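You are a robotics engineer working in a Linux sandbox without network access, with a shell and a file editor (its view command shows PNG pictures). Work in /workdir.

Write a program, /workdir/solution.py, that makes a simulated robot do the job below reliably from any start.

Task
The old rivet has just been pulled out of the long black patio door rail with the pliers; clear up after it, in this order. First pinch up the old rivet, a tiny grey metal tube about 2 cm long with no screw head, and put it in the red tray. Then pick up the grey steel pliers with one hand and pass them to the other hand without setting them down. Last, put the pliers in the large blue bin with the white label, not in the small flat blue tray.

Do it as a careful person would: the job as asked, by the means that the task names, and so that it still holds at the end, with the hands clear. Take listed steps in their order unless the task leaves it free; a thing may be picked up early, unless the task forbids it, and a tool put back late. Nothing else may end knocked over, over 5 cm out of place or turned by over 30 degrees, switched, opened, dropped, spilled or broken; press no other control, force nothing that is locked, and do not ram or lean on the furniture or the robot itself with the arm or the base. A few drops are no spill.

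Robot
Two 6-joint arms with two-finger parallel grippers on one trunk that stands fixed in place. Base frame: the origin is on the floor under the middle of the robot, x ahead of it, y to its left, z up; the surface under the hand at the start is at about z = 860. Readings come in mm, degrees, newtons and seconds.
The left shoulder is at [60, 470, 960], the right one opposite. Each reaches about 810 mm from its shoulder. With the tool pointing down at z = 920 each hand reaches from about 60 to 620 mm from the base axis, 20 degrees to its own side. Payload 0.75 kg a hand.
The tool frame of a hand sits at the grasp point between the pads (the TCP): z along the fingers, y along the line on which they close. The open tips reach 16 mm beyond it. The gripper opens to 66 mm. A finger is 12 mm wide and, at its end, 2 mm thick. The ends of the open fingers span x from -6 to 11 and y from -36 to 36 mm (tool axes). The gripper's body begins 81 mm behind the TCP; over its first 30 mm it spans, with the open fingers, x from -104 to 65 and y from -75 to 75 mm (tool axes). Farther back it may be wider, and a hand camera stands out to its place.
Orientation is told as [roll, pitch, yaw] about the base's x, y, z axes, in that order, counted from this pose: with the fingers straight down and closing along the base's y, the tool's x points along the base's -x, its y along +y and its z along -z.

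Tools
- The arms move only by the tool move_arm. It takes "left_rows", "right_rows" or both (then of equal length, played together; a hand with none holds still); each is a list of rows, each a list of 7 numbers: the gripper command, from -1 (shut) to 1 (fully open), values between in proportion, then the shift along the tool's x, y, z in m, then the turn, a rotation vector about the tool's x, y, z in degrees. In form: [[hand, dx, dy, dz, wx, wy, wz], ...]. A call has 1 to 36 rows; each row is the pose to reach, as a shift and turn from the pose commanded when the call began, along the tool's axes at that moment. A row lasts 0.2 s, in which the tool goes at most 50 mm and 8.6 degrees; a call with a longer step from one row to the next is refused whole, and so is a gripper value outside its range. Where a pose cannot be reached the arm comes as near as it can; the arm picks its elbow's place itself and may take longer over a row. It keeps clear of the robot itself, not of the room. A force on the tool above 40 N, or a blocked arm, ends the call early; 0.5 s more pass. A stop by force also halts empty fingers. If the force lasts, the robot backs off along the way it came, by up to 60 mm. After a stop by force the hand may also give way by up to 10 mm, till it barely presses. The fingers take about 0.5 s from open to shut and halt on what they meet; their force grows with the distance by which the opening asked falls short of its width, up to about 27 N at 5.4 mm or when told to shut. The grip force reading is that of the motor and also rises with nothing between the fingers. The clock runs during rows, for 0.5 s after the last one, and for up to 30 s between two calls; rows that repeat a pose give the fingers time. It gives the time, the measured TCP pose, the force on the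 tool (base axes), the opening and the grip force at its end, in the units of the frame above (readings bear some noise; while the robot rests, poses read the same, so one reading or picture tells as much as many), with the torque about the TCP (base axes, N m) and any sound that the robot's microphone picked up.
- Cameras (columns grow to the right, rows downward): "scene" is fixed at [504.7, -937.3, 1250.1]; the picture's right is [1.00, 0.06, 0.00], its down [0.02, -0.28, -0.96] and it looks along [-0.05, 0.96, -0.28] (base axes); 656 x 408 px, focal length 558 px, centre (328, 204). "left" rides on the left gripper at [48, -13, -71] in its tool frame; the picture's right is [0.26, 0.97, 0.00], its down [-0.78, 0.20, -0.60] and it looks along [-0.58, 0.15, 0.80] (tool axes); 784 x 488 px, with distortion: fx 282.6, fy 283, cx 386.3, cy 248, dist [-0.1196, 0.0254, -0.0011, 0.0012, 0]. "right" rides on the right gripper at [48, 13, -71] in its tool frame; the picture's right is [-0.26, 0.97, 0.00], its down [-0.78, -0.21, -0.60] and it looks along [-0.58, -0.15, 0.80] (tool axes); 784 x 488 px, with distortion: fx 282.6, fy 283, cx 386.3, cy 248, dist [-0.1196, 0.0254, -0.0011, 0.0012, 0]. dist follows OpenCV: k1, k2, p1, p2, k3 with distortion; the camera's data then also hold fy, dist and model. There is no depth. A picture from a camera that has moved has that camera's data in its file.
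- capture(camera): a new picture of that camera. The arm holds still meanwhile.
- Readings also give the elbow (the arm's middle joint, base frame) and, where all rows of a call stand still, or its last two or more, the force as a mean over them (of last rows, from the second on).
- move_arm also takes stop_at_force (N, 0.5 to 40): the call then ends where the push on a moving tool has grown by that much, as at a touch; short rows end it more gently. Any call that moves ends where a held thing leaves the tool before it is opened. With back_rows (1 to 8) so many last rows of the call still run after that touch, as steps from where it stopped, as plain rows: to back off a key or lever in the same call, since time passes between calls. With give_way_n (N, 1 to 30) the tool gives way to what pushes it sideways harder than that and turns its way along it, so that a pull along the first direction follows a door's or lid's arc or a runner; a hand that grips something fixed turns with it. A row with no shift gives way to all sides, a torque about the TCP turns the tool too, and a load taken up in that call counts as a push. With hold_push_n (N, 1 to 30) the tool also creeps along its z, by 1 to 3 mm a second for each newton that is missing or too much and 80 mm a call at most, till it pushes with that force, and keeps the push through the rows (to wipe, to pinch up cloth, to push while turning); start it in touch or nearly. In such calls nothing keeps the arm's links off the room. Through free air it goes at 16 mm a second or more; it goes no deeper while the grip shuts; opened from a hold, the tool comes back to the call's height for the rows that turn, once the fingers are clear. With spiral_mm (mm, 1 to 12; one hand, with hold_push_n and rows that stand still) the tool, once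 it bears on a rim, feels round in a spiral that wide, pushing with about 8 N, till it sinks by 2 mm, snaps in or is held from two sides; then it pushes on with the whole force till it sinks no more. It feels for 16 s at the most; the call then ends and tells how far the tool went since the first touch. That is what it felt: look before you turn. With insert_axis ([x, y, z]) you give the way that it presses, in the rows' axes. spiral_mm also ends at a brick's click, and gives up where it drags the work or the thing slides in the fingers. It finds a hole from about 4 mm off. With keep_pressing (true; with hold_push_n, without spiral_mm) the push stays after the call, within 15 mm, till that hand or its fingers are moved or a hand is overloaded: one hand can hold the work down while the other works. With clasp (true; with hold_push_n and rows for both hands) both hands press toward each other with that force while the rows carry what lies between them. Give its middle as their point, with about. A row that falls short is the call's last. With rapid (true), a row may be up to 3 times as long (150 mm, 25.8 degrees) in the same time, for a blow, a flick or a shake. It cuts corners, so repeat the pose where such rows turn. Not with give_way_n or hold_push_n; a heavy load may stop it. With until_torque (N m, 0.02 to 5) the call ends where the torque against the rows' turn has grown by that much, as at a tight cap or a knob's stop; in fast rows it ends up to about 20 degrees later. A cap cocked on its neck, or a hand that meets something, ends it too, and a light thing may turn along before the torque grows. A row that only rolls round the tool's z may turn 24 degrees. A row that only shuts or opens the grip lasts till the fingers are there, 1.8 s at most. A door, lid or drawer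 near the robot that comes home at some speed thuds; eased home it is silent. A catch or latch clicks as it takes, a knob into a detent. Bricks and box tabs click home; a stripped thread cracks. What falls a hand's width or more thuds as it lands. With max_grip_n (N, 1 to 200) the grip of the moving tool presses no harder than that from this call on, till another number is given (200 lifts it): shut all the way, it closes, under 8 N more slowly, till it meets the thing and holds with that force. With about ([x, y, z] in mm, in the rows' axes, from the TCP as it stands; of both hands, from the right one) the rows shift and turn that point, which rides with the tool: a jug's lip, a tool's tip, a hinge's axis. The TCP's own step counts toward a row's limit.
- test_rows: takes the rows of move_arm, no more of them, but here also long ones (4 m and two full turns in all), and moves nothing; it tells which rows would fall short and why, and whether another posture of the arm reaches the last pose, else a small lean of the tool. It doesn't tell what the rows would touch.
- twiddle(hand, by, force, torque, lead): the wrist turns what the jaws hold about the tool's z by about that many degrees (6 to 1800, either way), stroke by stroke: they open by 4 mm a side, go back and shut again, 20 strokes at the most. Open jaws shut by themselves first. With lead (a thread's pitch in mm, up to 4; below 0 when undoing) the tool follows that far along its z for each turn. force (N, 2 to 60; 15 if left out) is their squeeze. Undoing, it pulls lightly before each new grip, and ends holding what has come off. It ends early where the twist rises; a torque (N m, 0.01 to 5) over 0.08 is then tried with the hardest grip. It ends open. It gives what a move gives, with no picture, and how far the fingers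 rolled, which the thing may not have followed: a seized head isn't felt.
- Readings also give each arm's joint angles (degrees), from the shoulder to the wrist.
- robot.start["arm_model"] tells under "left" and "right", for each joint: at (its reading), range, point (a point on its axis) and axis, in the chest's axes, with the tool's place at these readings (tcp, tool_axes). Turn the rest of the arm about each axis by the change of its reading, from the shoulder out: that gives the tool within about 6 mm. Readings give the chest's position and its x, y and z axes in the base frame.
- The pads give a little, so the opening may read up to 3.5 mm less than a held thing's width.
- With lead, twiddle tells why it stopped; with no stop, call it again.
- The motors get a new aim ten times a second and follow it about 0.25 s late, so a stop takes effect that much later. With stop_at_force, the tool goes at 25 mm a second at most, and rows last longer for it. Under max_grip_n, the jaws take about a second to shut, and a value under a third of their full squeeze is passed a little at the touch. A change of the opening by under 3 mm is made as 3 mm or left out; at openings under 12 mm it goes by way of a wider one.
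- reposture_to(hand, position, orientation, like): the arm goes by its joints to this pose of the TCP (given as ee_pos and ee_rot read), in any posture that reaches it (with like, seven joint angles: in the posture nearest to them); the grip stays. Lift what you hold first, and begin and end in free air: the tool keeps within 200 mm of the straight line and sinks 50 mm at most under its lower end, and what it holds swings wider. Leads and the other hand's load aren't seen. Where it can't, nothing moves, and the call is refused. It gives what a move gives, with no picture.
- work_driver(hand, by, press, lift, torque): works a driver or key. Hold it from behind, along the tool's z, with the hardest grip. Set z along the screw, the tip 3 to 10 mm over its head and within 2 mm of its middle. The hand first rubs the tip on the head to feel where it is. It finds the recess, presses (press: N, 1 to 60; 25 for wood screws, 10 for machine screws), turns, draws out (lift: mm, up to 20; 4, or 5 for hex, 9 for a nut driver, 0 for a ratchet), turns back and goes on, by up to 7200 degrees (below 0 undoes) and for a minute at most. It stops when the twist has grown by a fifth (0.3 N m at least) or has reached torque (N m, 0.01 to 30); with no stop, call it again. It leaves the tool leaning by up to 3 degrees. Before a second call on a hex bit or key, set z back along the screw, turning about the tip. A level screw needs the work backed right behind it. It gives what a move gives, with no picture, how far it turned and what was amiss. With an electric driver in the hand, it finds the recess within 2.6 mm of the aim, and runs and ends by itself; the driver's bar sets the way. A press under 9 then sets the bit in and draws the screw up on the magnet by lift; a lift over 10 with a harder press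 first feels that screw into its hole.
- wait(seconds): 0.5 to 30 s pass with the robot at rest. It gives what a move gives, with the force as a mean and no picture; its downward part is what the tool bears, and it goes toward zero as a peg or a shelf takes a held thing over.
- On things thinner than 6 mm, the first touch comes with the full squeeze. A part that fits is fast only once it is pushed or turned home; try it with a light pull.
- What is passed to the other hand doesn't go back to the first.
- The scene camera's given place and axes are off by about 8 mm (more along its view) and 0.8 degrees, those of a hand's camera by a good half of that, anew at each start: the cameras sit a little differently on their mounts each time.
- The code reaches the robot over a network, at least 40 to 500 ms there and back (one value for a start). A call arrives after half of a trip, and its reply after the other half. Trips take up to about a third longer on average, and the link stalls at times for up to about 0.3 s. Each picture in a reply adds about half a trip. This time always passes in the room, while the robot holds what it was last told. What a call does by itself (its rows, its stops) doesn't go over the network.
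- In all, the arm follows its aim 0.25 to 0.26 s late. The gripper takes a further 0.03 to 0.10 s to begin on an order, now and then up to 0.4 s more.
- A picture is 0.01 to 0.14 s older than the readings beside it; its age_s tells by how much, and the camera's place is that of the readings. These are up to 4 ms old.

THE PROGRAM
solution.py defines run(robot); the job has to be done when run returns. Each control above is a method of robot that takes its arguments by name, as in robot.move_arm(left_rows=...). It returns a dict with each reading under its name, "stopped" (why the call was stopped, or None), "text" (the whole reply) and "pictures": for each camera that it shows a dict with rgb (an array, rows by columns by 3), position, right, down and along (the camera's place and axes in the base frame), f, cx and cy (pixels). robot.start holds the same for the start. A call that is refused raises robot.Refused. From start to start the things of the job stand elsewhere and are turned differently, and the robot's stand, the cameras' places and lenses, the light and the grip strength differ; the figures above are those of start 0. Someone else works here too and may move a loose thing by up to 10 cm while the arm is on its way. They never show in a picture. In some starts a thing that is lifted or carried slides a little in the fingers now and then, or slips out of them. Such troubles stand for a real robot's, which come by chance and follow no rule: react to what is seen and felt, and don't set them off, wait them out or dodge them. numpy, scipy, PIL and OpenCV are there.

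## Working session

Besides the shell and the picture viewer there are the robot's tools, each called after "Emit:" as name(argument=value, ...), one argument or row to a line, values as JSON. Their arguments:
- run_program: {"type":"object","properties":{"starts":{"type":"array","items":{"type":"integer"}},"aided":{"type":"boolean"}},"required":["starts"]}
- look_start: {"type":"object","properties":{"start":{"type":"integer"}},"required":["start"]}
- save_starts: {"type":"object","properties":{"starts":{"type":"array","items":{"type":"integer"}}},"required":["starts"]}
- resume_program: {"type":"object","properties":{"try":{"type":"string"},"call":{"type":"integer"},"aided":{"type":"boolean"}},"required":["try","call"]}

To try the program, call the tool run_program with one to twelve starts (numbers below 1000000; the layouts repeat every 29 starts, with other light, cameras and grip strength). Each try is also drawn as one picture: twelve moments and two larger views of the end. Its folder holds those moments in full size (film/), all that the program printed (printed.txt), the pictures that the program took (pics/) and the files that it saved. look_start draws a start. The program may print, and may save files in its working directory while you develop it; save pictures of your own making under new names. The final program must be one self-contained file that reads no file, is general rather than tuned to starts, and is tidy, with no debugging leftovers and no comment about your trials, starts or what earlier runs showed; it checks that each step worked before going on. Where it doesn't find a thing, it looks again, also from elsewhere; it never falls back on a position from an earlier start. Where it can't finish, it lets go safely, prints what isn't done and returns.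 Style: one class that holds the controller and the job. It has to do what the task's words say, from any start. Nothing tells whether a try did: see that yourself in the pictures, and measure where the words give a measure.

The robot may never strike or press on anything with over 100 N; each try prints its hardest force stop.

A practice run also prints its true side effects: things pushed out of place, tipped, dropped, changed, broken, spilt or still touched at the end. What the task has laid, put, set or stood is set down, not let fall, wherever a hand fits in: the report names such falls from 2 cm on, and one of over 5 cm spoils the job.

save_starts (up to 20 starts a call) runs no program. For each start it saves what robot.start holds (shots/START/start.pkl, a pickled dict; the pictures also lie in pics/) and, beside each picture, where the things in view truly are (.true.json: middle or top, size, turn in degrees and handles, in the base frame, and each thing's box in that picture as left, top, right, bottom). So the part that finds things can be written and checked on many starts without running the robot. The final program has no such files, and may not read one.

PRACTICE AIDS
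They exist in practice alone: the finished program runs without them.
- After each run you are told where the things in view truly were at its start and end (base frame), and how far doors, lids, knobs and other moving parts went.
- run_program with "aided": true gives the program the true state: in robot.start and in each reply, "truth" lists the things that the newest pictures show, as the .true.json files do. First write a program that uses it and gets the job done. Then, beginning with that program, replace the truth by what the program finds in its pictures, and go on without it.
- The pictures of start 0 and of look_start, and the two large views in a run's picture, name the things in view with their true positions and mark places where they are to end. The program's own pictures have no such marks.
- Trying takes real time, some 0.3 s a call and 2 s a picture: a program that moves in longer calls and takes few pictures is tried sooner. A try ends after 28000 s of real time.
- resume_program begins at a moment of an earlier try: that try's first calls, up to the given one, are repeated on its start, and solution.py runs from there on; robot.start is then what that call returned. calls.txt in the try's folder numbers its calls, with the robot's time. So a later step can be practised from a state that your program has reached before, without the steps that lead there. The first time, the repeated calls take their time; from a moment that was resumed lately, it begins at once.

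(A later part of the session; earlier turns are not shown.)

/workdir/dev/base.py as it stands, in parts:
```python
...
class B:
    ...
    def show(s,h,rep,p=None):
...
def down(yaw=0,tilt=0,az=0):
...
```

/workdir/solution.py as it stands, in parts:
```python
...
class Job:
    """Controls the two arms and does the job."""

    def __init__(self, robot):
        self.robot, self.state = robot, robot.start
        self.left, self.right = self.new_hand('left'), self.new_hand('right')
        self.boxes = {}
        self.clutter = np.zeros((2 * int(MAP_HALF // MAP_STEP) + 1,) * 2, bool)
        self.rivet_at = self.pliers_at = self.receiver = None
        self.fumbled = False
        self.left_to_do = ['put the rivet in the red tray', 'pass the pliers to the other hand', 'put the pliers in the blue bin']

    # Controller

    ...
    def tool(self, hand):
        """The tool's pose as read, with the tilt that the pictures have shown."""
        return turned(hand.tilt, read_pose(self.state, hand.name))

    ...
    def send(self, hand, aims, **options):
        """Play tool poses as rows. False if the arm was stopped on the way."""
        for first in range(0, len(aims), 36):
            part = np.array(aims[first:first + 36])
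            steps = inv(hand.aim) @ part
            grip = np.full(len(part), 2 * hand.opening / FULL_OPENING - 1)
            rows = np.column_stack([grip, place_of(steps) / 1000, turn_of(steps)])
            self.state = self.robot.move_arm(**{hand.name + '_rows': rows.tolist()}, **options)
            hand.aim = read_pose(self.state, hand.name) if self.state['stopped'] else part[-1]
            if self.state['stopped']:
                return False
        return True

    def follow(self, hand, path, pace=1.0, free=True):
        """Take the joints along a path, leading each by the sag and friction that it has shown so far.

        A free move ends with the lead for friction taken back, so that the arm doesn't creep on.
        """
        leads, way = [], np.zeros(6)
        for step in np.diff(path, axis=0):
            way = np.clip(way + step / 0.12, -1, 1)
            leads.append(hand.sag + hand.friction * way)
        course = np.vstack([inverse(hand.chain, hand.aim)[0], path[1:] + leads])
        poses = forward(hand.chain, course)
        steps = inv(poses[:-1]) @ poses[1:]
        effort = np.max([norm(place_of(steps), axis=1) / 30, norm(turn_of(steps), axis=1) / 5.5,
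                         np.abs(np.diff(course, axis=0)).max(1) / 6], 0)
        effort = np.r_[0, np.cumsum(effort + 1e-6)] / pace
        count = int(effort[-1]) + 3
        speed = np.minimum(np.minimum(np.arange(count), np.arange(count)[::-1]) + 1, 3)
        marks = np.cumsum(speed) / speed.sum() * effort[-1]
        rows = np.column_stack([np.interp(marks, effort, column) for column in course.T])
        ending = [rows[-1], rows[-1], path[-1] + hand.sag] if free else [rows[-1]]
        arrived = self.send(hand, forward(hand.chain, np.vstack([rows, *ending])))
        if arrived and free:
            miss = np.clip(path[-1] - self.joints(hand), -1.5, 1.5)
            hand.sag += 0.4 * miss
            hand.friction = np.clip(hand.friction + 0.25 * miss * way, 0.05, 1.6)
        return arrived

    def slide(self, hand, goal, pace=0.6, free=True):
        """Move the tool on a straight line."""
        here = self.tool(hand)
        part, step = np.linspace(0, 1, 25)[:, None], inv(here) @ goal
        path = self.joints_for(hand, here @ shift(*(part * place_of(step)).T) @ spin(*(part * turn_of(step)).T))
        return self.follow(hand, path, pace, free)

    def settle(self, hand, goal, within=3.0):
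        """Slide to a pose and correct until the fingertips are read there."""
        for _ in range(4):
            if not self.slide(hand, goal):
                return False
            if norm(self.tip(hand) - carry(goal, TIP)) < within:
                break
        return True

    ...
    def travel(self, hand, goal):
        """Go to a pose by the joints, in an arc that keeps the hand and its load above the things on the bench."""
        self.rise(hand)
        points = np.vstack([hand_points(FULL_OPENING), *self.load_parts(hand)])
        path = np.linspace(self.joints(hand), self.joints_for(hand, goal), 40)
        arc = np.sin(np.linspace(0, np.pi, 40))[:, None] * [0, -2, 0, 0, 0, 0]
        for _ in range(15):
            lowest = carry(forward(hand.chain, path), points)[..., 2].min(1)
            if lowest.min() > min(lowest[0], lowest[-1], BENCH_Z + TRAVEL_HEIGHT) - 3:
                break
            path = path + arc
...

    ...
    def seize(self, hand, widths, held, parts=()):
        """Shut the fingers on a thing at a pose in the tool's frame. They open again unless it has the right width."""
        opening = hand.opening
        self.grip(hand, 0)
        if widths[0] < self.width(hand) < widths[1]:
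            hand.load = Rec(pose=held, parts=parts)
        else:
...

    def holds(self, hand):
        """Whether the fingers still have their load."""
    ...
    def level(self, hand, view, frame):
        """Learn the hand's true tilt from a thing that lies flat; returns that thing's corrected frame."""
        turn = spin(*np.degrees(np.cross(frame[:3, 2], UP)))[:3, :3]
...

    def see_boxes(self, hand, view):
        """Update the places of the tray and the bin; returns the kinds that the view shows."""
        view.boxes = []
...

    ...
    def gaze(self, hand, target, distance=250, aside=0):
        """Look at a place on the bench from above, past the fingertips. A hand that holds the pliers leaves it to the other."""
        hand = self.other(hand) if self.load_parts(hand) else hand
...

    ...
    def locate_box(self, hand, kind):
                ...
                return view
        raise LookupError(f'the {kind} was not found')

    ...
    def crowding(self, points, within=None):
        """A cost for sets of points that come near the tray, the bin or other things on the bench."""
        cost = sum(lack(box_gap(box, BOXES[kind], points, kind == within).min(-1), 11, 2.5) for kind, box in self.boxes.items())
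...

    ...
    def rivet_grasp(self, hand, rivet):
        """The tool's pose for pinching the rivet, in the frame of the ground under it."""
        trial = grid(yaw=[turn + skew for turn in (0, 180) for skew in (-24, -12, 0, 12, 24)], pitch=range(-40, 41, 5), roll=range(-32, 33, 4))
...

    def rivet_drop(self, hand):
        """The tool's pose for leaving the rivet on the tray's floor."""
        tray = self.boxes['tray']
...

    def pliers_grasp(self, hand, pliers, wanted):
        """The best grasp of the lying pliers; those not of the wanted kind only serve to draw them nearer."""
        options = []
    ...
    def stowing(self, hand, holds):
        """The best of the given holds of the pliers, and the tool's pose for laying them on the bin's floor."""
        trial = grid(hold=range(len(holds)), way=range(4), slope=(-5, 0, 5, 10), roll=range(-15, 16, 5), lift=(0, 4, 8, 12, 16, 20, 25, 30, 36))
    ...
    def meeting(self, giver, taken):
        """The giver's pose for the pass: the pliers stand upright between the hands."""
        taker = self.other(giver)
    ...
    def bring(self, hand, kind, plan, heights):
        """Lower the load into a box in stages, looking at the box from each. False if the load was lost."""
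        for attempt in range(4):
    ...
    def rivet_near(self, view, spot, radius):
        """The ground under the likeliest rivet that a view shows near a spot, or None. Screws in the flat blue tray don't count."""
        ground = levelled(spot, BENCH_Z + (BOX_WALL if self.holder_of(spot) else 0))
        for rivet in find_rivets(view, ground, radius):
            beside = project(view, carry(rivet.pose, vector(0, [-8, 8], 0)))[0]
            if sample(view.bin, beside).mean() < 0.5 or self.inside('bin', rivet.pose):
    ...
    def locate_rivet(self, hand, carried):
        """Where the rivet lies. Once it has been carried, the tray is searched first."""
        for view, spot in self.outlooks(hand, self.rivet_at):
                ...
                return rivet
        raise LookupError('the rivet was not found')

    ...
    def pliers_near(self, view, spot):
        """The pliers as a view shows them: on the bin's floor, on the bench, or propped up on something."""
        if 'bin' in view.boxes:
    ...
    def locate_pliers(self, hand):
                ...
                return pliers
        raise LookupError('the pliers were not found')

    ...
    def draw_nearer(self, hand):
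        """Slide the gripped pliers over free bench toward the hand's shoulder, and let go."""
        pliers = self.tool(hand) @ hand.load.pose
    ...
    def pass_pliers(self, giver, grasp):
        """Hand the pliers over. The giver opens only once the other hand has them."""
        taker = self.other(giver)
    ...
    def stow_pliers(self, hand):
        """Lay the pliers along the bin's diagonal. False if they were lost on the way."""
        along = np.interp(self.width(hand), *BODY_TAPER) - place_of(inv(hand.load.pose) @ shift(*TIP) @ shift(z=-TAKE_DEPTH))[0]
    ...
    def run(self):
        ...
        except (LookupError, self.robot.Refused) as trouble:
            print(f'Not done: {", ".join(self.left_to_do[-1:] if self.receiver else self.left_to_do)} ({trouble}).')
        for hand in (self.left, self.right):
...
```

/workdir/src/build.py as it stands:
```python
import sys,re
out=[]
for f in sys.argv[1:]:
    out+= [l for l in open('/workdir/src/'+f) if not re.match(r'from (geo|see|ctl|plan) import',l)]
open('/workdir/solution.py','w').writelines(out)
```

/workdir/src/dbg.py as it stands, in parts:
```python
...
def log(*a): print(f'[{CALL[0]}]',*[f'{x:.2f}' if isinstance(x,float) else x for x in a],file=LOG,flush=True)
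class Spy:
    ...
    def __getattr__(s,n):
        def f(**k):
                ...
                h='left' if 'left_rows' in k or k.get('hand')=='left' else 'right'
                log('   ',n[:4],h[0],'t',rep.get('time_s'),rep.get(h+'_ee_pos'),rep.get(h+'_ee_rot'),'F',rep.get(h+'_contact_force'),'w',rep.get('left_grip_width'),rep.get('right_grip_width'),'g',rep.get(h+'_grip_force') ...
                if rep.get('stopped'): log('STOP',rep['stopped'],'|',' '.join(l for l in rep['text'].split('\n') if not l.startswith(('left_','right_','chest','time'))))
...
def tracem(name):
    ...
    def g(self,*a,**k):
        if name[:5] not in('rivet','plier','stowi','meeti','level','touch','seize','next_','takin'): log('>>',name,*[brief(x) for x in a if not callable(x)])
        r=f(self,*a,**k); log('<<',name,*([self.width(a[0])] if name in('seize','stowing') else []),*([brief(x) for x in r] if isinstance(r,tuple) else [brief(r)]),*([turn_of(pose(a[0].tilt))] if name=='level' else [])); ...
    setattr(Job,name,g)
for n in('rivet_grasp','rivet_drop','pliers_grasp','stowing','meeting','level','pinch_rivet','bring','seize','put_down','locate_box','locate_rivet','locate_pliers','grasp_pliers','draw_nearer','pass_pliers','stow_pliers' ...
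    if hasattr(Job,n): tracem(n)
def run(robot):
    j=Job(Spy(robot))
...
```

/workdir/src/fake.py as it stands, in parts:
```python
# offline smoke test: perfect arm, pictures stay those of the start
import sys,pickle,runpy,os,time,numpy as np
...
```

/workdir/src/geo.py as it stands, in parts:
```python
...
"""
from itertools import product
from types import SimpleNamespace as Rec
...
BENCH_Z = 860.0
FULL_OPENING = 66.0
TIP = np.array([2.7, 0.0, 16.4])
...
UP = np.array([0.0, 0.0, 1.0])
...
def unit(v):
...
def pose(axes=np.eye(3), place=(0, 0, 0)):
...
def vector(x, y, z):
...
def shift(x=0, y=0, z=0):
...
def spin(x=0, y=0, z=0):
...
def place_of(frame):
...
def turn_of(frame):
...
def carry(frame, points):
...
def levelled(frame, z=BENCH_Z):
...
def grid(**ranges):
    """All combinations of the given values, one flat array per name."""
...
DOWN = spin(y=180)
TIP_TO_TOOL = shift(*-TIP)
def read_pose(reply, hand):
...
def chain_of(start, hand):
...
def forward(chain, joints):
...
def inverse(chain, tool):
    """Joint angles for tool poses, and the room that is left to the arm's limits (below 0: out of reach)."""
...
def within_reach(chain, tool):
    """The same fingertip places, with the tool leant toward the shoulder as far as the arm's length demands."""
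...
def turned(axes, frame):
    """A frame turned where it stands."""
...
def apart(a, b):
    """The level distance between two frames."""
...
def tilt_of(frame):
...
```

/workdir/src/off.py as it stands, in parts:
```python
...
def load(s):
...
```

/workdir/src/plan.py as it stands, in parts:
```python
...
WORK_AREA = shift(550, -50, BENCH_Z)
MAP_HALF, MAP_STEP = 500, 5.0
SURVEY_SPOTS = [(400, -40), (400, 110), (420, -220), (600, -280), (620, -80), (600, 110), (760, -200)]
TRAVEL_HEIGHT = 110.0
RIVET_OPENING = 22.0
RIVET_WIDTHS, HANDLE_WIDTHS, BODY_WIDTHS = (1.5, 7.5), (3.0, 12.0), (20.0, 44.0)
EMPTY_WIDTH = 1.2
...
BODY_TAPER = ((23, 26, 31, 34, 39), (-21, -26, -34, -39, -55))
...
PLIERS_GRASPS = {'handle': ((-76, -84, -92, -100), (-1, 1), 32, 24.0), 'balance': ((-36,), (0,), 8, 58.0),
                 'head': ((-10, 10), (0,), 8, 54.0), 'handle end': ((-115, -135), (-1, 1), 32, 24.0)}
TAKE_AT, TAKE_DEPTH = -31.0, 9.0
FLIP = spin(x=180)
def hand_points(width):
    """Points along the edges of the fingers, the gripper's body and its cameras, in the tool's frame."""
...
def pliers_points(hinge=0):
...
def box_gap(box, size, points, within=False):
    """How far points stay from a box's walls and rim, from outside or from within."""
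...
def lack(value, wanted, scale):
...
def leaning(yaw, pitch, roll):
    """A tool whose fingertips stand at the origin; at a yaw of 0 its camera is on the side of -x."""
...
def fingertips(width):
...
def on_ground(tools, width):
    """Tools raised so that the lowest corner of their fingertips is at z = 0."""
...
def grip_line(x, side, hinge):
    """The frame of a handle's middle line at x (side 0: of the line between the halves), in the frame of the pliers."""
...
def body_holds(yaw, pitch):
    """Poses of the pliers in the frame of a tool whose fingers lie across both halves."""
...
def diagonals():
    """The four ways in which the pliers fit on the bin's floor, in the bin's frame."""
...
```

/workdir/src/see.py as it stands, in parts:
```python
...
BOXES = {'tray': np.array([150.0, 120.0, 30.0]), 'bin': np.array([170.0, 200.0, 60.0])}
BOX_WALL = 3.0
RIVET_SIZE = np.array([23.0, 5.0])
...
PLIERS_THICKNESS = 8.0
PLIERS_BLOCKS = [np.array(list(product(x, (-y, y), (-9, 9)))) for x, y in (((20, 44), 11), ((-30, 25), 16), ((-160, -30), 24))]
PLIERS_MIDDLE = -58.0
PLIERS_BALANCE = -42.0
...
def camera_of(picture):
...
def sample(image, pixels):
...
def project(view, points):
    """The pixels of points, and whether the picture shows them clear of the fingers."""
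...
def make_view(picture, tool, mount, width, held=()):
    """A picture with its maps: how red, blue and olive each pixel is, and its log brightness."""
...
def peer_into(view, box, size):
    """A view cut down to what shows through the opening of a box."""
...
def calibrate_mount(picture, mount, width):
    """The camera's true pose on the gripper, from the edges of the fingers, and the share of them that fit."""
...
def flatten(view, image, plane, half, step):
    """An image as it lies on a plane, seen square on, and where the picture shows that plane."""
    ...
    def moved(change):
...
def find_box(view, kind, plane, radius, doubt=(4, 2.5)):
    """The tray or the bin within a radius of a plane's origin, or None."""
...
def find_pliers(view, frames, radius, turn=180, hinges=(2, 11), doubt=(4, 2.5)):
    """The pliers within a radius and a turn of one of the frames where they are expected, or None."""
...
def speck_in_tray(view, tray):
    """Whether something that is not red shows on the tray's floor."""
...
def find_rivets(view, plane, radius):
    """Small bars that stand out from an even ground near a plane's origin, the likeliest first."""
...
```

```bash
cd /workdir/src; cp ctl.py ctl_v1.py; cat > ctl.py <<'E'
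from plan import *
class Job:
    """Controls the two arms and does the job.

    A move that is stopped, ends far from its goal or loses a load raises InterruptedError, which ends the present step.
    The next step begins from what the hands hold and the cameras show.
    """

    def __init__(self, robot):
        self.robot, self.state = robot, robot.start
        self.hands = self.left, self.right = self.new_hand('left'), self.new_hand('right')
        self.places, self.tried = {}, []
        self.clutter = np.zeros((2 * int(MAP_HALF // MAP_STEP) + 1,) * 2, bool)
        self.carried, self.fumbled, self.receiver = set(), set(), None

    # Controller

    def new_hand(self, name):
        start = self.robot.start
        tool, chain = read_pose(start, name), chain_of(start, name)
        nominal = inv(tool) @ camera_of(start['pictures'][name])
        return Rec(name=name, chain=chain, side=np.sign(chain.shoulder[1]), aim=tool, opening=FULL_OPENING, load=None, exit=None,
                   nominal=nominal, mount=nominal, mount_fit=0.0, tilt=np.eye(3),
                   home=shift(270, 0.75 * chain.shoulder[1], BENCH_Z + 260) @ DOWN,
                   sag=np.array([0, -1.2, -0.25, 0, -0.1, 0]), friction=np.array([0.19, 0.85, 0.32, 0.23, 0.22, 0.2]))

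    def other(self, hand):
        return self.left if hand is self.right else self.right

    def holder(self):
        return next((hand for hand in self.hands if hand.load), None)

    def tool(self, hand):
        """The tool's pose as read, with the tilt that the pictures have shown."""
        return turned(hand.tilt, read_pose(self.state, hand.name))

    def tip(self, hand):
        return carry(self.tool(hand), TIP)

    def joints(self, hand):
        return inverse(hand.chain, read_pose(self.state, hand.name))[0]

    def joints_for(self, hand, tools):
        return inverse(hand.chain, within_reach(hand.chain, turned(hand.tilt.T, tools)))[0]

    def room(self, hand, tools):
        return inverse(hand.chain, turned(hand.tilt.T, tools))[1]

    def width(self, hand):
        return self.state[hand.name + '_grip_width']

    def load_parts(self, hand):
        return [carry(hand.load.pose, part) for part in PLIERS_BLOCKS] if hand.load and hand.load.kind == 'pliers' else []

    def send(self, hand, aims, **options):
        """Play tool poses as rows."""
        for first in range(0, len(aims), 36):
            part = np.array(aims[first:first + 36])
            steps = inv(hand.aim) @ part
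            grip = np.full(len(part), 2 * hand.opening / FULL_OPENING - 1)
            rows = np.column_stack([grip, place_of(steps) / 1000, turn_of(steps)])
            self.state = self.robot.move_arm(**{hand.name + '_rows': rows.tolist()}, **options)
            hand.aim = read_pose(self.state, hand.name) if self.state['stopped'] else part[-1]
            self.check_loads()
            if self.state['stopped']:
                raise InterruptedError(self.state['stopped'])

    def check_loads(self):
        for hand in self.hands:
            if hand.load and self.width(hand) < EMPTY_WIDTH:
                kind, hand.load = hand.load.kind, None
                self.places[kind] = pose(place=self.tip(hand))
                self.fumbled.add(kind)
                raise InterruptedError(f'the {kind} slipped out of the {hand.name} hand')

    def follow(self, hand, path, pace=1.0, free=True):
        """Take the joints along a path, leading each by the sag and friction that it has shown so far.

        A free move ends with the lead for friction taken back, so that the arm doesn't creep on.
        """
        if (np.abs(np.clip(path[-1], *hand.chain.limits.T) - path[-1]) > 6).any():
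            raise InterruptedError(f'a pose is out of reach for the {hand.name} arm')
        path, leads, way = np.clip(path, *(hand.chain.limits + [2, -2]).T), [], np.zeros(6)
        for step in np.diff(path, axis=0):
            way = np.clip(way + step / 0.12, -1, 1)
            leads.append(hand.sag + hand.friction * way)
        course = np.vstack([inverse(hand.chain, hand.aim)[0], path[1:] + leads])
        poses = forward(hand.chain, course)
        steps = inv(poses[:-1]) @ poses[1:]
        effort = np.max([norm(place_of(steps), axis=1) / 30, norm(turn_of(steps), axis=1) / 5.5,
                         np.abs(np.diff(course, axis=0)).max(1) / 6], 0)
        effort = np.r_[0, np.cumsum(effort + 1e-6)] / pace
        count = int(effort[-1]) + 3
        speed = np.minimum(np.minimum(np.arange(count), np.arange(count)[::-1]) + 1, 3)
        marks = np.cumsum(speed) / speed.sum() * effort[-1]
        rows = np.column_stack([np.interp(marks, effort, column) for column in course.T])
        ending = [rows[-1], rows[-1], path[-1] + hand.sag] if free else [rows[-1]]
        self.send(hand, forward(hand.chain, np.vstack([rows, *ending])))
        if norm(place_of(forward(hand.chain, path[-1])) - place_of(self.tool(hand))) > 45:
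            raise InterruptedError(f'the {hand.name} arm fell short')
        if free:
            miss = np.clip(path[-1] - self.joints(hand), -1.5, 1.5)
            hand.sag += 0.4 * miss
            hand.friction = np.clip(hand.friction + 0.25 * miss * way, 0.05, 1.6)

    def slide(self, hand, goal, pace=0.6, free=True):
        """Move the tool on a straight line."""
        here = self.tool(hand)
        part, step = np.linspace(0, 1, 25)[:, None], inv(here) @ goal
        path = self.joints_for(hand, here @ shift(*(part * place_of(step)).T) @ spin(*(part * turn_of(step)).T))
        self.follow(hand, path, pace, free)

    def settle(self, hand, goal, within=3.0):
        """Slide to a pose and correct until the fingertips are read there."""
        for _ in range(4):
            self.slide(hand, goal)
            if norm(self.tip(hand) - carry(goal, TIP)) < within:
                break

    def rise(self, hand):
        """Leave a tight place by its exit, and take the fingertips up to the height for travel."""
        if hand.exit is not None:
            goal, hand.exit = hand.exit, None
            self.slide(hand, goal)
        missing, tool = BENCH_Z + TRAVEL_HEIGHT - self.tip(hand)[2], self.tool(hand)
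        if missing > 15:
            way = UP if hand.load else unit(UP - tool[:3, 2])
            self.slide(hand, pose(place=way * missing / way[2]) @ tool, 0.5 if hand.load else 0.8)

    def travel(self, hand, goal, opening=FULL_OPENING):
        """Go to a pose by the joints, in an arc that keeps the hand and its load above the things on the bench."""
        self.rise(hand)
        hand.opening = 0 if hand.load else opening
        points = np.vstack([hand_points(FULL_OPENING), *self.load_parts(hand)])
        path = np.linspace(self.joints(hand), self.joints_for(hand, goal), 40)
        arc = np.sin(np.linspace(0, np.pi, 40))[:, None] * [0, -2, 0, 0, 0, 0]
        for _ in range(15):
            lowest = carry(forward(hand.chain, path), points)[..., 2].min(1)
            if lowest.min() > min(lowest[0], lowest[-1], BENCH_Z + TRAVEL_HEIGHT) - 3:
                break
            path = path + arc
        self.follow(hand, path, 0.6 if hand.load else 1.0)

    def park(self, hand):
        if norm(place_of(self.tool(hand)) - place_of(hand.home)) > 40:
            self.travel(hand, hand.home)

    def set_out(self, hand, goal, opening=FULL_OPENING):
        """Travel with the other arm out of the way."""
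        self.park(self.other(hand))
        self.travel(hand, goal, opening)

    def touch(self, hand, goal):
        """Bring the fingertips down at a pose, then lower the arm from its shoulder until they bear lightly on what is there."""
        self.slide(hand, goal @ shift(z=-2), 0.35, free=False)
        step = np.degrees(3.5 / norm(self.tip(hand) - hand.chain.shoulder)) * np.eye(6)[1]
        stalls = 0
        for _ in range(8):
            before = self.tip(hand)[2]
            self.send(hand, [forward(hand.chain, inverse(hand.chain, hand.aim)[0] + step)] * 2)
            stalls = stalls + 1 if before - self.tip(hand)[2] < 1.2 else 0
            if stalls > 1 or stalls and self.state[hand.name + '_contact_force'][2] > 10:
                break

    def grip(self, hand, opening, **options):
        hand.opening = float(np.clip(opening, 0, FULL_OPENING))
        for _ in range(3):
            with suppress(InterruptedError):
                return self.send(hand, [hand.aim] * 4, **options)

    def seize(self, hand, kind, widths, held, passed=False):
        """Shut the fingers on a thing at a pose in the tool's frame. They open again unless it has the right width.

        Fingers that close on a slant stop half way, so that the arm can follow the lower one down.
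        """
        opening, half_way = hand.opening, max(widths[1], 13)
        if 0.1 < abs(self.tool(hand)[2, 1]) and not passed:
            self.grip(hand, half_way)
        self.grip(hand, 0)
        if widths[0] < self.width(hand) < widths[1]:
            hand.load = Rec(kind=kind, pose=held, passed=passed)
            self.carried.add(kind)
        else:
            self.grip(hand, opening)
        return hand.load is not None

    def let_go(self, hand, by=14):
        if hand.load:
            self.places[hand.load.kind] = self.tool(hand) @ hand.load.pose @ shift(PLIERS_MIDDLE * (hand.load.kind == 'pliers'))
        hand.load = None
        self.grip(hand, self.width(hand) + by, max_grip_n=200)

    # Looking

    def view_of(self, hand, picture):
        if hand.mount_fit < 0.85 and self.width(hand) > FULL_OPENING - 1:
            mount, fit = calibrate_mount(picture, hand.nominal, self.width(hand))
            if fit > hand.mount_fit:
                hand.mount, hand.mount_fit = mount, fit
        tool = turned(hand.tilt, camera_of(picture) @ inv(hand.nominal))
        return make_view(picture, tool, hand.mount, self.width(hand), self.load_parts(hand))

    def look(self, hand):
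        return self.view_of(hand, self.robot.capture(camera=hand.name)['pictures'][hand.name])

    def level(self, hand, view, frame):
        """Learn the hand's true tilt from a thing that lies flat; returns that thing's corrected frame."""
        turn = spin(*np.degrees(np.cross(frame[:3, 2], UP)))[:3, :3]
        hand.tilt = turn @ hand.tilt
        correction = turned(turn, view.tool) @ inv(view.tool)
        view.tool, view.camera = correction @ view.tool, correction @ view.camera
        return correction @ frame

    def see_boxes(self, hand, view):
        """Update the places of the tray and the bin; returns the kinds that the view shows."""
        view.boxes = []
        for kind in sorted(BOXES, key=lambda kind: -getattr(view, kind).sum()):
            box = find_box(view, kind, WORK_AREA, 400, (4, 0.7 if view.boxes else 2.5))
            if box and tilt_of(box.pose) < 9:
                self.places[kind] = box.pose if view.boxes else self.level(hand, view, box.pose)
                view.boxes.append(kind)
        return view.boxes

    def see_clutter(self, view):
        (low, low_seen), (high, high_seen) = (flatten(view, view.clutter, WORK_AREA @ shift(z=z), MAP_HALF, MAP_STEP) for z in (10, 35))
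        solid = cv2.morphologyEx(((low > 0.5) & (high > 0.5)).astype(np.uint8), cv2.MORPH_OPEN, np.ones((3, 3))) > 0
        self.clutter = np.where(low_seen & high_seen, solid, self.clutter)

    def gaze(self, hand, target, distance, aside):
        """Look at a place on the bench from above, past the fingertips. A hand that holds the pliers leaves it to the other."""
        hand = self.other(hand) if self.load_parts(hand) else hand
        eye, way = place_of(hand.mount), place_of(target) - hand.chain.shoulder
        trial = grid(yaw=np.degrees(np.arctan2(way[1], way[0])) + aside * hand.side + np.array([-30, 0, 30]), pitch=range(-50, 21, 5))
        tools = (shift(target[0, 3], target[1, 3], BENCH_Z) @ spin(z=trial.yaw) @ spin(y=trial.pitch) @ DOWN
                 @ shift(*-(eye + distance * unit(TIP + [20, 0, 0] - eye))))
        cost = lack(self.room(hand, tools), 20, 10) + ((trial.pitch - 5) / 20) ** 2 + ((trial.yaw - trial.yaw.mean()) / 30) ** 2
        cost += lack(tools[:, 2, 3], BENCH_Z + TRAVEL_HEIGHT + 15, 5)
        self.set_out(hand, tools[cost.argmin()])
        view = self.look(hand)
        self.see_boxes(hand, view)
        self.see_clutter(view)
        return view

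    def outlooks(self, kind, hand=None, distance=250):
        """Views from ever more places: of the place where a thing was last seen, then of the whole work area."""
        spots = [shift(x, y, BENCH_Z) for x, y in SURVEY_SPOTS[::1 if kind in ('rivet', 'tray') else -1]]
        hint = self.places.get(kind)
        if hint is not None:
            for aside in (0, 70):
                yield self.gaze(hand or self.nearer_hand(hint), hint, distance, aside), hint
            spots.sort(key=lambda spot: apart(spot, hint))
        for aside, spot in product((0, -45), spots):
            yield self.gaze(self.nearer_hand(spot), spot, distance, aside), spot

    def nearer_hand(self, frame):
        return self.left if frame[1, 3] > 60 else self.right

    def locate_box(self, kind, hand=None):
        if not any(kind in view.boxes for view, _ in self.outlooks(kind, hand, 290)):
            raise LookupError(f'the {kind} was not found')

    def inside(self, kind, frame):
        return kind in self.places and (np.abs(place_of(inv(self.places[kind]) @ frame)[:2]) < BOXES[kind][:2] / 2).all()

    def box_around(self, frame):
        return next((kind for kind in BOXES if self.inside(kind, frame)), None)

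    def first_look(self):
        for hand in self.hands:
            view = self.view_of(hand, self.robot.start['pictures'][hand.name])
            self.see_boxes(hand, view)
            self.see_clutter(view)
            pliers = find_pliers(view, [WORK_AREA @ shift(z=4)], 350, hinges=(9,))
            if pliers:
                self.places['pliers'] = pliers.pose @ shift(PLIERS_MIDDLE)
            rivet = self.rivet_near(view, levelled(self.tool(hand)), 300)
            if rivet is not None:
                self.places['rivet'] = rivet

    # Choosing poses

    def crowding(self, points, within=None):
        """A cost for sets of points that come near the tray, the bin or other things on the bench."""
        cost = sum(lack(box_gap(self.places[kind], size, points, kind == within).min(-1), 11, 2.5)
                   for kind, size in BOXES.items() if kind in self.places)
        free = cv2.distanceTransform((~self.clutter).astype(np.uint8), cv2.DIST_L2, 3) * MAP_STEP
        side = sample(free, (points - place_of(WORK_AREA))[..., :2] / MAP_STEP + len(free) // 2)
        return cost + (0 if within else lack(np.maximum(side, points[..., 2] - BENCH_Z - 50).min(-1), 20, 8))

    def choose(self, hand, tools, cost, opening, within=None):
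        """The index and the cost of the best of some tool poses for a hand. Poses that were tried before count for less."""
        room = self.room(hand, tools)
        cost = cost + lack(room, 12, 10) + lack(room, 0, 0.7)
        for tool in self.tried:
            cost += 2.5 * np.exp(-(apart(tools, tool) / 30) ** 2 - (norm(turn_of(inv(tool) @ tools), axis=1) / 25) ** 2)
        short = np.argsort(cost)[:1500]
        points = hand_points(opening)
        placed = carry(tools[short], points)
        cost = cost[short] + self.crowding(placed, within) + lack(placed[:, points[:, 2] < -70, 2].min(1), BENCH_Z + 35, 5)
        return short[cost.argmin()], cost.min()

    def rivet_grasp(self, hand, rivet):
        """The tool's pose for pinching the rivet, in the frame of the ground under it."""
        trial = grid(yaw=[turn + skew for turn in (0, 180) for skew in (-24, -12, 0, 12, 24)], pitch=range(-40, 41, 5), roll=range(-32, 33, 4))
        grasps = on_ground(leaning(trial.yaw, trial.pitch, trial.roll), RIVET_OPENING)
        twist = self.joints_for(hand, rivet @ grasps)[:, 5]
        cost = (trial.roll / 12) ** 2 + (trial.pitch / 25) ** 2 + (np.sin(np.radians(trial.yaw)) / 0.2) ** 2 + (twist / 200) ** 2
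        best, cost = self.choose(hand, rivet @ grasps, cost, RIVET_OPENING, self.box_around(rivet))
        return Rec(tool=grasps[best], cost=cost)

    def rivet_drop(self, hand):
        """The tool's pose for leaving the rivet on the tray's floor."""
        tray = self.places['tray']
        way = place_of(tray) - hand.chain.shoulder
        trial = grid(back=(0, 15, 30), yaw=(-30, 0, 30), pitch=range(-45, 1, 3), lift=(0, 6, 12))
        tools = (pose(place=place_of(tray)) @ spin(z=np.degrees(np.arctan2(way[1], way[0])))
                 @ shift(-trial.back, 0, BOX_WALL + 2 + trial.lift) @ on_ground(leaning(trial.yaw, trial.pitch, 0), 6))
        cost = (trial.back / 20) ** 2 + (trial.yaw / 40) ** 2 + (trial.pitch / 30) ** 2 + (trial.lift / 7) ** 2
        best, cost = self.choose(hand, tools, cost, 16, 'tray')
        return Rec(tool=tools[best], cost=cost)

    def pliers_grasp(self, hand, pliers, wanted):
        """The best grasp of the lying pliers; those not of the wanted kind only serve to draw them nearer."""
        options = []
        for kind, (xs, sides, rolls, opening) in PLIERS_GRASPS.items():
            trial = grid(x=xs, side=sides, yaw=(0, 180), pitch=range(-40, 41, 5), roll=range(-rolls, rolls + 1, 4))
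            lines = grip_line(trial.x, trial.side, pliers.hinge)
            grasps = shift(z=-PLIERS_THICKNESS / 2) @ on_ground(leaning(trial.yaw, trial.pitch, trial.roll), opening)
            tools = pliers.pose @ lines @ grasps
            cost = ((trial.roll / (0.4 * rolls)) ** 2 + (trial.pitch / 25) ** 2 + ((trial.x - xs[0]) / 25) ** 2 + trial.yaw / 300
                    + (self.joints_for(hand, tools)[:, 5] / 250) ** 2 + 6 * (kind != wanted))
            if kind == wanted == 'balance':
                stowing = np.array([self.stowing(hand, held[None]).cost for held in inv(lines @ grasps)[trial.roll == 0]])
                cost += np.repeat(stowing - stowing.min(), len(cost) // len(stowing)) / 10
            best, cost = self.choose(hand, tools, cost, opening, self.box_around(pliers.pose @ shift(PLIERS_BALANCE)))
            options.append(Rec(final=kind == wanted, x=trial.x[best], side=trial.side[best], tool=grasps[best], opening=opening, cost=cost))
        return min(options, key=lambda option: option.cost)

    def stowing(self, hand, holds):
        """The best of the given holds of the pliers, and the tool's pose for laying them on the bin's floor."""
        trial = grid(hold=range(len(holds)), way=range(4), slope=(-5, 0, 5, 10), roll=range(-15, 16, 5), lift=(0, 4, 8, 12, 16, 20, 25, 30, 36))
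        hold = trial.hold.astype(int)
        lying = diagonals()[trial.way.astype(int)] @ shift(PLIERS_BALANCE) @ spin(y=-trial.slope) @ spin(x=trial.roll) @ shift(-PLIERS_BALANCE)
        tools = lying @ inv(holds)[hold]
        lowest = np.minimum(carry(lying, pliers_points())[..., 2].min(1), carry(tools, fingertips(44))[..., 2].min(1))
        raised = shift(z=BOX_WALL + 1 + trial.lift - lowest)
        tools = self.places['bin'] @ raised @ tools
        fall = (raised @ lying @ shift(PLIERS_BALANCE))[:, 2, 3] - BOX_WALL - PLIERS_THICKNESS / 2
        cost = ((fall / 7) ** 2 + lack(-fall, -38, 1) + ((180 - tilt_of(tools)) / 30) ** 2 + (trial.slope / 12) ** 2
                + (self.joints_for(hand, tools)[:, 5] / 150) ** 2)
        best, cost = self.choose(hand, tools, cost, 44, 'bin')
        return Rec(held=holds[hold[best]], tool=tools[best], fall=fall[best], cost=cost)

    def taking(self, hand):
        return self.stowing(hand, body_holds(180, -np.arange(0, 37, 4.0)))

    def meeting(self, giver, taken):
        """The giver's pose for the pass: the pliers stand upright between the hands."""
        taker = self.other(giver)
        side = taker.side
        trial = grid(x=(420, 470), y=(-90, -30, 30), z=(230, 270), yaw=range(-30, 31, 15), tip=range(-20, 31, 10), turn=range(-40, 41, 20))
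        frames = (shift(trial.x, side * trial.y, BENCH_Z + trial.z) @ spin(z=trial.yaw) @ spin(x=side * trial.tip) @ spin(y=trial.turn)
                  @ pose(np.column_stack([UP, [side, 0, 0], [0, side, 0]])) @ shift(-PLIERS_BALANCE))
        giving, taking = frames @ FLIP @ inv(giver.load.pose), frames @ inv(taken)
        cost = (trial.yaw / 40) ** 2 + (trial.turn / 30) ** 2 + ((trial.tip - 10) / 20) ** 2 + trial.z / 100 + ((trial.y + 30) / 100) ** 2
        for hand, tools in ((giver, giving), (taker, taking), (taker, taking @ shift(z=-110))):
            joints = self.joints_for(hand, tools)
            lowest = carry(tools, np.vstack([hand_points(FULL_OPENING), [0, 0, -hand.chain.hand]]))[..., 2].min(1)
            cost += lack(self.room(hand, tools), 30, 8) + lack(joints[:, 4], 30, 8) + (joints[:, 3] / 150) ** 2 + (joints[:, 5] / 200) ** 2
            cost += lack(lowest, BENCH_Z + 120, 10)
        return giving[cost.argmin()]

    # Carrying and setting down

    def bring(self, hand, kind, plan, heights):
        """Lower the load into a box in stages, looking at the box from each."""
        for attempt in range(3):
            if attempt:
                self.locate_box(kind, hand)
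            self.set_out(hand, shift(z=heights[0]) @ plan(hand).tool)
            for height in heights[:-1] + heights[-1:] * 4:
                before = self.places[kind]
                if height < heights[0]:
                    self.settle(hand, shift(z=height) @ plan(hand).tool, 5)
                seen = kind in self.see_boxes(hand, self.look(hand))
                if height == heights[-1] and apart(self.places[kind], before) < 8:
                    break
            if seen:
                break
        goal = plan(hand).tool
        self.settle(hand, shift(z=heights[-1] - 12) @ goal)
        self.slide(hand, goal, 0.35)

    def put_down(self, hand):
        """Lay what a hand holds on a free place of the bench."""
        trial = grid(x=range(440, 641, 40), y=range(-320, 321, 40), yaw=range(0, 360, 30))
        lying = shift(trial.x, trial.y, BENCH_Z + PLIERS_THICKNESS / 2) @ spin(z=trial.yaw) @ shift(-PLIERS_MIDDLE)
        tools = lying @ inv(hand.load.pose)
        cost = self.crowding(carry(lying, pliers_points(12))) + apart(tools, self.tool(hand)) / 200
        best, _ = self.choose(hand, tools, cost + (self.joints_for(hand, tools)[:, 5] / 150) ** 2, 44)
        self.set_out(hand, shift(z=TRAVEL_HEIGHT) @ tools[best])
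        self.touch(hand, shift(z=8) @ tools[best])
        self.let_go(hand)

    # The rivet

    def rivet_near(self, view, spot, radius):
        """The ground under the likeliest rivet that a view shows near a spot, or None.

        Screws in the flat blue tray don't count, nor does a mark that could not be pinched up in many tries.
        """
        ground = levelled(spot, BENCH_Z + (BOX_WALL if self.box_around(spot) else 0))
        for rivet in find_rivets(view, ground, radius):
            beside = project(view, carry(rivet.pose, vector(0, [-8, 8], 0)))[0]
            tries = sum(apart(tool, rivet.pose) < 25 for tool in self.tried)
            if tries < 5 and (sample(view.bin, beside).mean() < 0.5 or self.inside('bin', rivet.pose)):
                return rivet.pose @ shift(z=-RIVET_SIZE[1] / 2)
        return None

    def locate_rivet(self):
        """Where the rivet lies. Once it has been carried, the tray is searched first."""
        for view, spot in self.outlooks('rivet'):
            if 'rivet' in self.carried and 'tray' in view.boxes and speck_in_tray(view, self.places['tray']):
                return self.places['tray']
            rivet = self.rivet_near(view, spot, 190)
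            if rivet is not None:
                return rivet
        raise LookupError('the rivet was not found')

    def pinch_rivet(self, hand, rivet):
        """Go down on the rivet and pinch it. Looks on the way correct the aim, or end the try if it has been moved."""
        grasp = self.rivet_grasp(hand, rivet)
        self.tried.append(rivet @ grasp.tool)
        self.set_out(hand, rivet @ grasp.tool @ shift(z=-TRAVEL_HEIGHT), RIVET_OPENING)
        for height, tolerance in ((55, 35), (18, 10)):
            self.settle(hand, rivet @ grasp.tool @ shift(z=-height))
            seen = self.rivet_near(self.look(hand), rivet, 45)
            if seen is None:
                return
            self.places['rivet'] = seen = seen if seen[:3, 0] @ rivet[:3, 0] > 0 else seen @ spin(z=180)
            if apart(seen, rivet) > tolerance or abs(turn_of(inv(rivet) @ seen)[2]) > 25:
                return
            rivet = seen
        self.touch(hand, rivet @ grasp.tool)
        self.seize(hand, 'rivet', RIVET_WIDTHS, inv(grasp.tool))

    def clear_rivet(self):
        """Take the next step with the rivet. True once it is seen in the tray."""
        hand = self.holder()
        if hand:
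            self.bring(hand, 'tray', self.rivet_drop, (130, 60))
            self.let_go(hand, 12)
            return False
        self.places['rivet'] = rivet = self.locate_rivet()
        if self.inside('tray', rivet):
            return True
        for kind in BOXES:
            if kind not in self.places:
                self.locate_box(kind)
        self.pinch_rivet(min(self.hands, key=lambda hand: self.rivet_grasp(hand, rivet).cost + self.rivet_drop(hand).cost), rivet)
        return False

    # The pliers

    def pliers_near(self, view, spot):
        """The pliers as a view shows them: on the bin's floor, on the bench, or propped up on something."""
        if 'bin' in view.boxes:
            floor = self.places['bin'] @ shift(-PLIERS_MIDDLE, 0, BOX_WALL + PLIERS_THICKNESS / 2)
            pliers = find_pliers(peer_into(view, self.places['bin'], BOXES['bin']), [floor], 40, doubt=(3, 2))
            if pliers:
                return pliers
        flat = levelled(spot, BENCH_Z + PLIERS_THICKNESS / 2) @ shift(-PLIERS_MIDDLE)
        pliers = find_pliers(view, [flat], 200, doubt=(4, 1.5 if view.boxes else 2.5))
        if 'pliers' not in self.carried or (pliers and pliers.fit > 0.8):
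            return pliers
        propped = find_pliers(view, [shift(z=z) @ flat for z in (12, 30)], 200, doubt=(15, 15))
        return max(filter(None, (pliers, propped)), key=lambda found: found.fit, default=None)

    def locate_pliers(self):
        for view, spot in self.outlooks('pliers'):
            pliers = self.pliers_near(view, spot)
            if pliers:
                self.places['pliers'] = pliers.pose @ shift(PLIERS_MIDDLE)
                return pliers
        raise LookupError('the pliers were not found')

    def next_grasp(self, pliers):
        """The hand that is to pick the pliers up, its grasp, and whether that hand has already been passed them."""
        if self.receiver:
            grasp = self.pliers_grasp(self.receiver, pliers, 'balance')
            if grasp.cost < 40:
                return self.receiver, grasp, True
        options = [(hand, self.pliers_grasp(hand, pliers, 'handle'), False) for hand in self.hands]
        return min(options, key=lambda option: option[1].cost + self.taking(self.other(option[0])).cost)

    def grasp_pliers(self, pliers):
        """Go down on the pliers and grip them. Looks on the way correct the aim, or end the try if they have been moved."""
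        def goal(back=0):
            return pliers.pose @ grip_line(grasp.x, grasp.side, pliers.hinge) @ grasp.tool @ shift(z=-back)

        hand, grasp, passed = self.next_grasp(pliers)
        self.tried.append(goal())
        self.set_out(hand, goal(TRAVEL_HEIGHT + 20))
        for back, opening, tolerance, doubt in ((75, FULL_OPENING, 35, (4, 2)), (24, grasp.opening, 10, (1.5, 0.7))):
            hand.opening = opening
            self.settle(hand, goal(back))
            pliers = find_pliers(self.look(hand), [pliers.pose], tolerance, 15, (pliers.hinge,), doubt)
            if pliers is None:
                return
            self.places['pliers'] = pliers.pose @ shift(PLIERS_MIDDLE)
        self.touch(hand, goal())
        if self.seize(hand, 'pliers', HANDLE_WIDTHS if grasp.side else BODY_WIDTHS, inv(goal()) @ pliers.pose):
            hand.load.passed, hand.load.side = passed, grasp.side
            if not grasp.final:
                self.draw_nearer(hand)

    def draw_nearer(self, hand):
        """Slide the gripped pliers over free bench toward the hand's shoulder, and let go."""
        pliers = self.tool(hand) @ hand.load.pose
        way = hand.chain.shoulder - place_of(pliers)
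        trial = grid(length=range(30, 131, 20), angle=np.arctan2(way[1], way[0]) + np.radians(range(-75, 76, 15)))
        moves = vector(trial.length * np.cos(trial.angle), trial.length * np.sin(trial.angle), 0)
        swept = np.concatenate([carry(pliers, pliers_points(10)) + part * moves[:, None] for part in (0.5, 1)], 1)
        beyond = norm((place_of(pliers @ shift(-75)) + moves - hand.chain.shoulder)[:, :2], axis=1) - 620
        tools = pose(place=moves + [0, 0, 2]) @ self.tool(hand)
        cost = self.crowding(swept) + self.crowding(carry(tools, hand_points(50))) + (np.maximum(beyond, 0) / 25) ** 2 + trial.length / 100
        try:
            self.slide(hand, tools[cost.argmin()], 0.35)
            self.slide(hand, shift(z=-2) @ tools[cost.argmin()], 0.35, free=False)
        finally:
            self.let_go(hand)

    def pass_pliers(self, giver):
        """Hand the pliers over. The giver opens only once the other hand has them."""
        def goal(back=0):
            return pliers.pose @ spin(z=giver.load.side * pliers.hinge / 2) @ inv(taken) @ shift(z=-back)

        taker = self.other(giver)
        taken = self.taking(taker).held
        self.set_out(giver, self.meeting(giver, taken))
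        pinch = self.tool(giver) @ shift(*TIP)
        guesses = [pinch @ spin(y=droop) @ TIP_TO_TOOL @ giver.load.pose @ FLIP for droop in (0, -12, 12, -24, 24)]
        for attempt in range(3):
            pliers, seen = Rec(pose=guesses[0], hinge=5.0), False
            self.travel(taker, goal(120))
            taker.exit = self.tool(taker)
            for back, radius, doubt in ((70 + 15 * attempt, 40, (8, 10)), (30, 14, (4, 4))):
                self.settle(taker, goal(back))
                found = find_pliers(self.look(taker), [pliers.pose] if seen else guesses, radius, 15, (0, 11, 22), doubt)
                pliers, seen = found or pliers, seen or found is not None
            if seen or attempt > 1:
                self.settle(taker, goal())
                if self.seize(taker, 'pliers', BODY_WIDTHS, taken, passed=True):
                    giver.exit, taker.exit = self.tool(giver) @ shift(z=-100), None
                    return self.let_go(giver, 16)
        self.put_down(giver)

    def stow_pliers(self, hand):
        """Lay the pliers along the bin's diagonal."""
        self.rise(self.other(hand))
        self.receiver = hand
        along = np.interp(self.width(hand), *BODY_TAPER) - place_of(inv(hand.load.pose) @ shift(*TIP) @ shift(z=-TAKE_DEPTH))[0]
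        hand.load.pose = hand.load.pose @ shift(-along)
        self.bring(hand, 'bin', lambda hand: self.stowing(hand, hand.load.pose[None]), (150, 110, 80))
        hand.exit = shift(z=TRAVEL_HEIGHT) @ self.tool(hand)
        self.grip(hand, 0, max_grip_n=3)
        self.let_go(hand)

    def clear_pliers(self):
        """Take the next step with the pliers. True once they have been passed and are seen in the bin."""
        hand = self.holder()
        if hand:
            (self.stow_pliers if hand.load.passed else self.pass_pliers)(hand)
            return False
        pliers = self.locate_pliers()
        if self.receiver and all(self.inside('bin', pliers.pose @ shift(x)) for x in (20, -135)):
            return True
        self.grasp_pliers(pliers)
        return False

    # The whole job

    def survey(self):
        """Have the hand that will hold the pliers last look at the bin."""
        self.locate_box('bin', self.other(self.nearer_hand(self.places.get('pliers', WORK_AREA))))
        return True

    def withdraw(self):
        for hand in self.hands:
            if hand.load:
                self.put_down(hand)
        for hand in sorted(self.hands, key=lambda hand: hand.exit is None):
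            self.park(hand)
        return True

    def persist(self, step, tries):
        """Repeat a step until it reports success. False if it never does."""
        for _ in range(tries):
            try:
                if step():
                    return True
            except InterruptedError as stop:
                print(f'Trying again: {stop}.')
            except (LookupError, self.robot.Refused) as trouble:
                print(f'Giving up: {trouble}.')
                break
        return False

    def run(self):
        self.first_look()
        rivet_done = self.persist(self.clear_rivet, 16)
        pliers_done = rivet_done and self.persist(self.survey, 3) and self.persist(self.clear_pliers, 20)
        if pliers_done and 'pliers' in self.fumbled:
            rivet_done = self.persist(self.clear_rivet, 8)
        clear = self.persist(self.withdraw, 4)
        for done, step in ((rivet_done, 'put the rivet in the red tray'), (self.receiver, 'pass the pliers to the other hand'),
                           (pliers_done, 'put the pliers in the blue bin'), (clear, 'take the hands clear')):
            print('Done:' if done else 'Not done:', step)


def run(robot):
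    Job(robot).run()
E
python3 - <<'E'
s=open('geo.py').read()
s=s.replace("from itertools import product","from contextlib import suppress\nfrom itertools import product"); open('geo.py','w').write(s)
s=open('plan.py').read()
s=s.replace("SURVEY_SPOTS = [(400, -40), (400, 110), (420, -220), (600, -280), (620, -80), (600, 110), (760, -200)]","SURVEY_SPOTS = [(400, -40), (400, 110), (420, -220), (600, 110), (760, -200), (620, -80), (630, -260)]"); open('plan.py','w').write(s)
s=open('dbg.py').read()
s=s.replace("'takin'): log","'takin'): log").replace("'touch'):\n    if hasattr","'touch','persist','withdraw'):\n    if hasattr")
s=s.replace("def run(robot):","_print=print\ndef print(*a,**k):\n    if 'file' not in k: log('PRINT',*a)\n    _print(*a,**k)\ndef run(robot):")
open('dbg.py','w').write(s)
E
cat fake.py; python3 build.py geo.py see.py plan.py ctl.py dbg.py; python3 fake.py 0 2>&1 | tail
```

```text
# offline smoke test: perfect arm, pictures stay those of the start
import sys,pickle,runpy,os,time,numpy as np
os.makedirs('/tmp/fk',exist_ok=True); os.chdir('/tmp/fk')
M=runpy.run_path('/workdir/solution.py'); st=pickle.load(open(f'/workdir/shots/{sys.argv[1]}/start.pkl','rb')); globals().update({k:v for k,v in M.items() if k[0]!='_'})
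class R:
    start=st; Refused=RuntimeError
j=Job(Spy(R())); j.first_look()
rv=shift(370,-20,860)
for h in(j.left,j.right): j.rivet_grasp(h,rv); j.rivet_drop(h)
pl=Rec(pose=j.pliers_at@shift(58),hinge=11); t=time.time(); h,g,_=j.next_grasp(pl); print(time.time()-t)
h.load=Rec(pose=inv(grip_line(g.x,g.side,11)@g.tool),parts=PLIERS_BLOCKS)
t=j.taking(j.left).held; f=j.meeting(h,t); print(j.joints_for(j.right,f))
print(open('log.txt').read())
j.receiver=j.left; t=time.time(); print([brief(x) for x in j.next_grasp(Rec(pose=shift(420,60,864)@spin(z=80),hinge=3))],time.time()-t)
Traceback (most recent call last):
  File "/workdir/src/fake.py", line 10, in <module>
    pl=Rec(pose=j.pliers_at@shift(58),hinge=11); t=time.time(); h,g,_=j.next_grasp(pl); print(time.time()-t)
                ^^^^^^^^^^^
AttributeError: 'Job' object has no attribute 'pliers_at'. Did you mean: 'pliers_near'?
```

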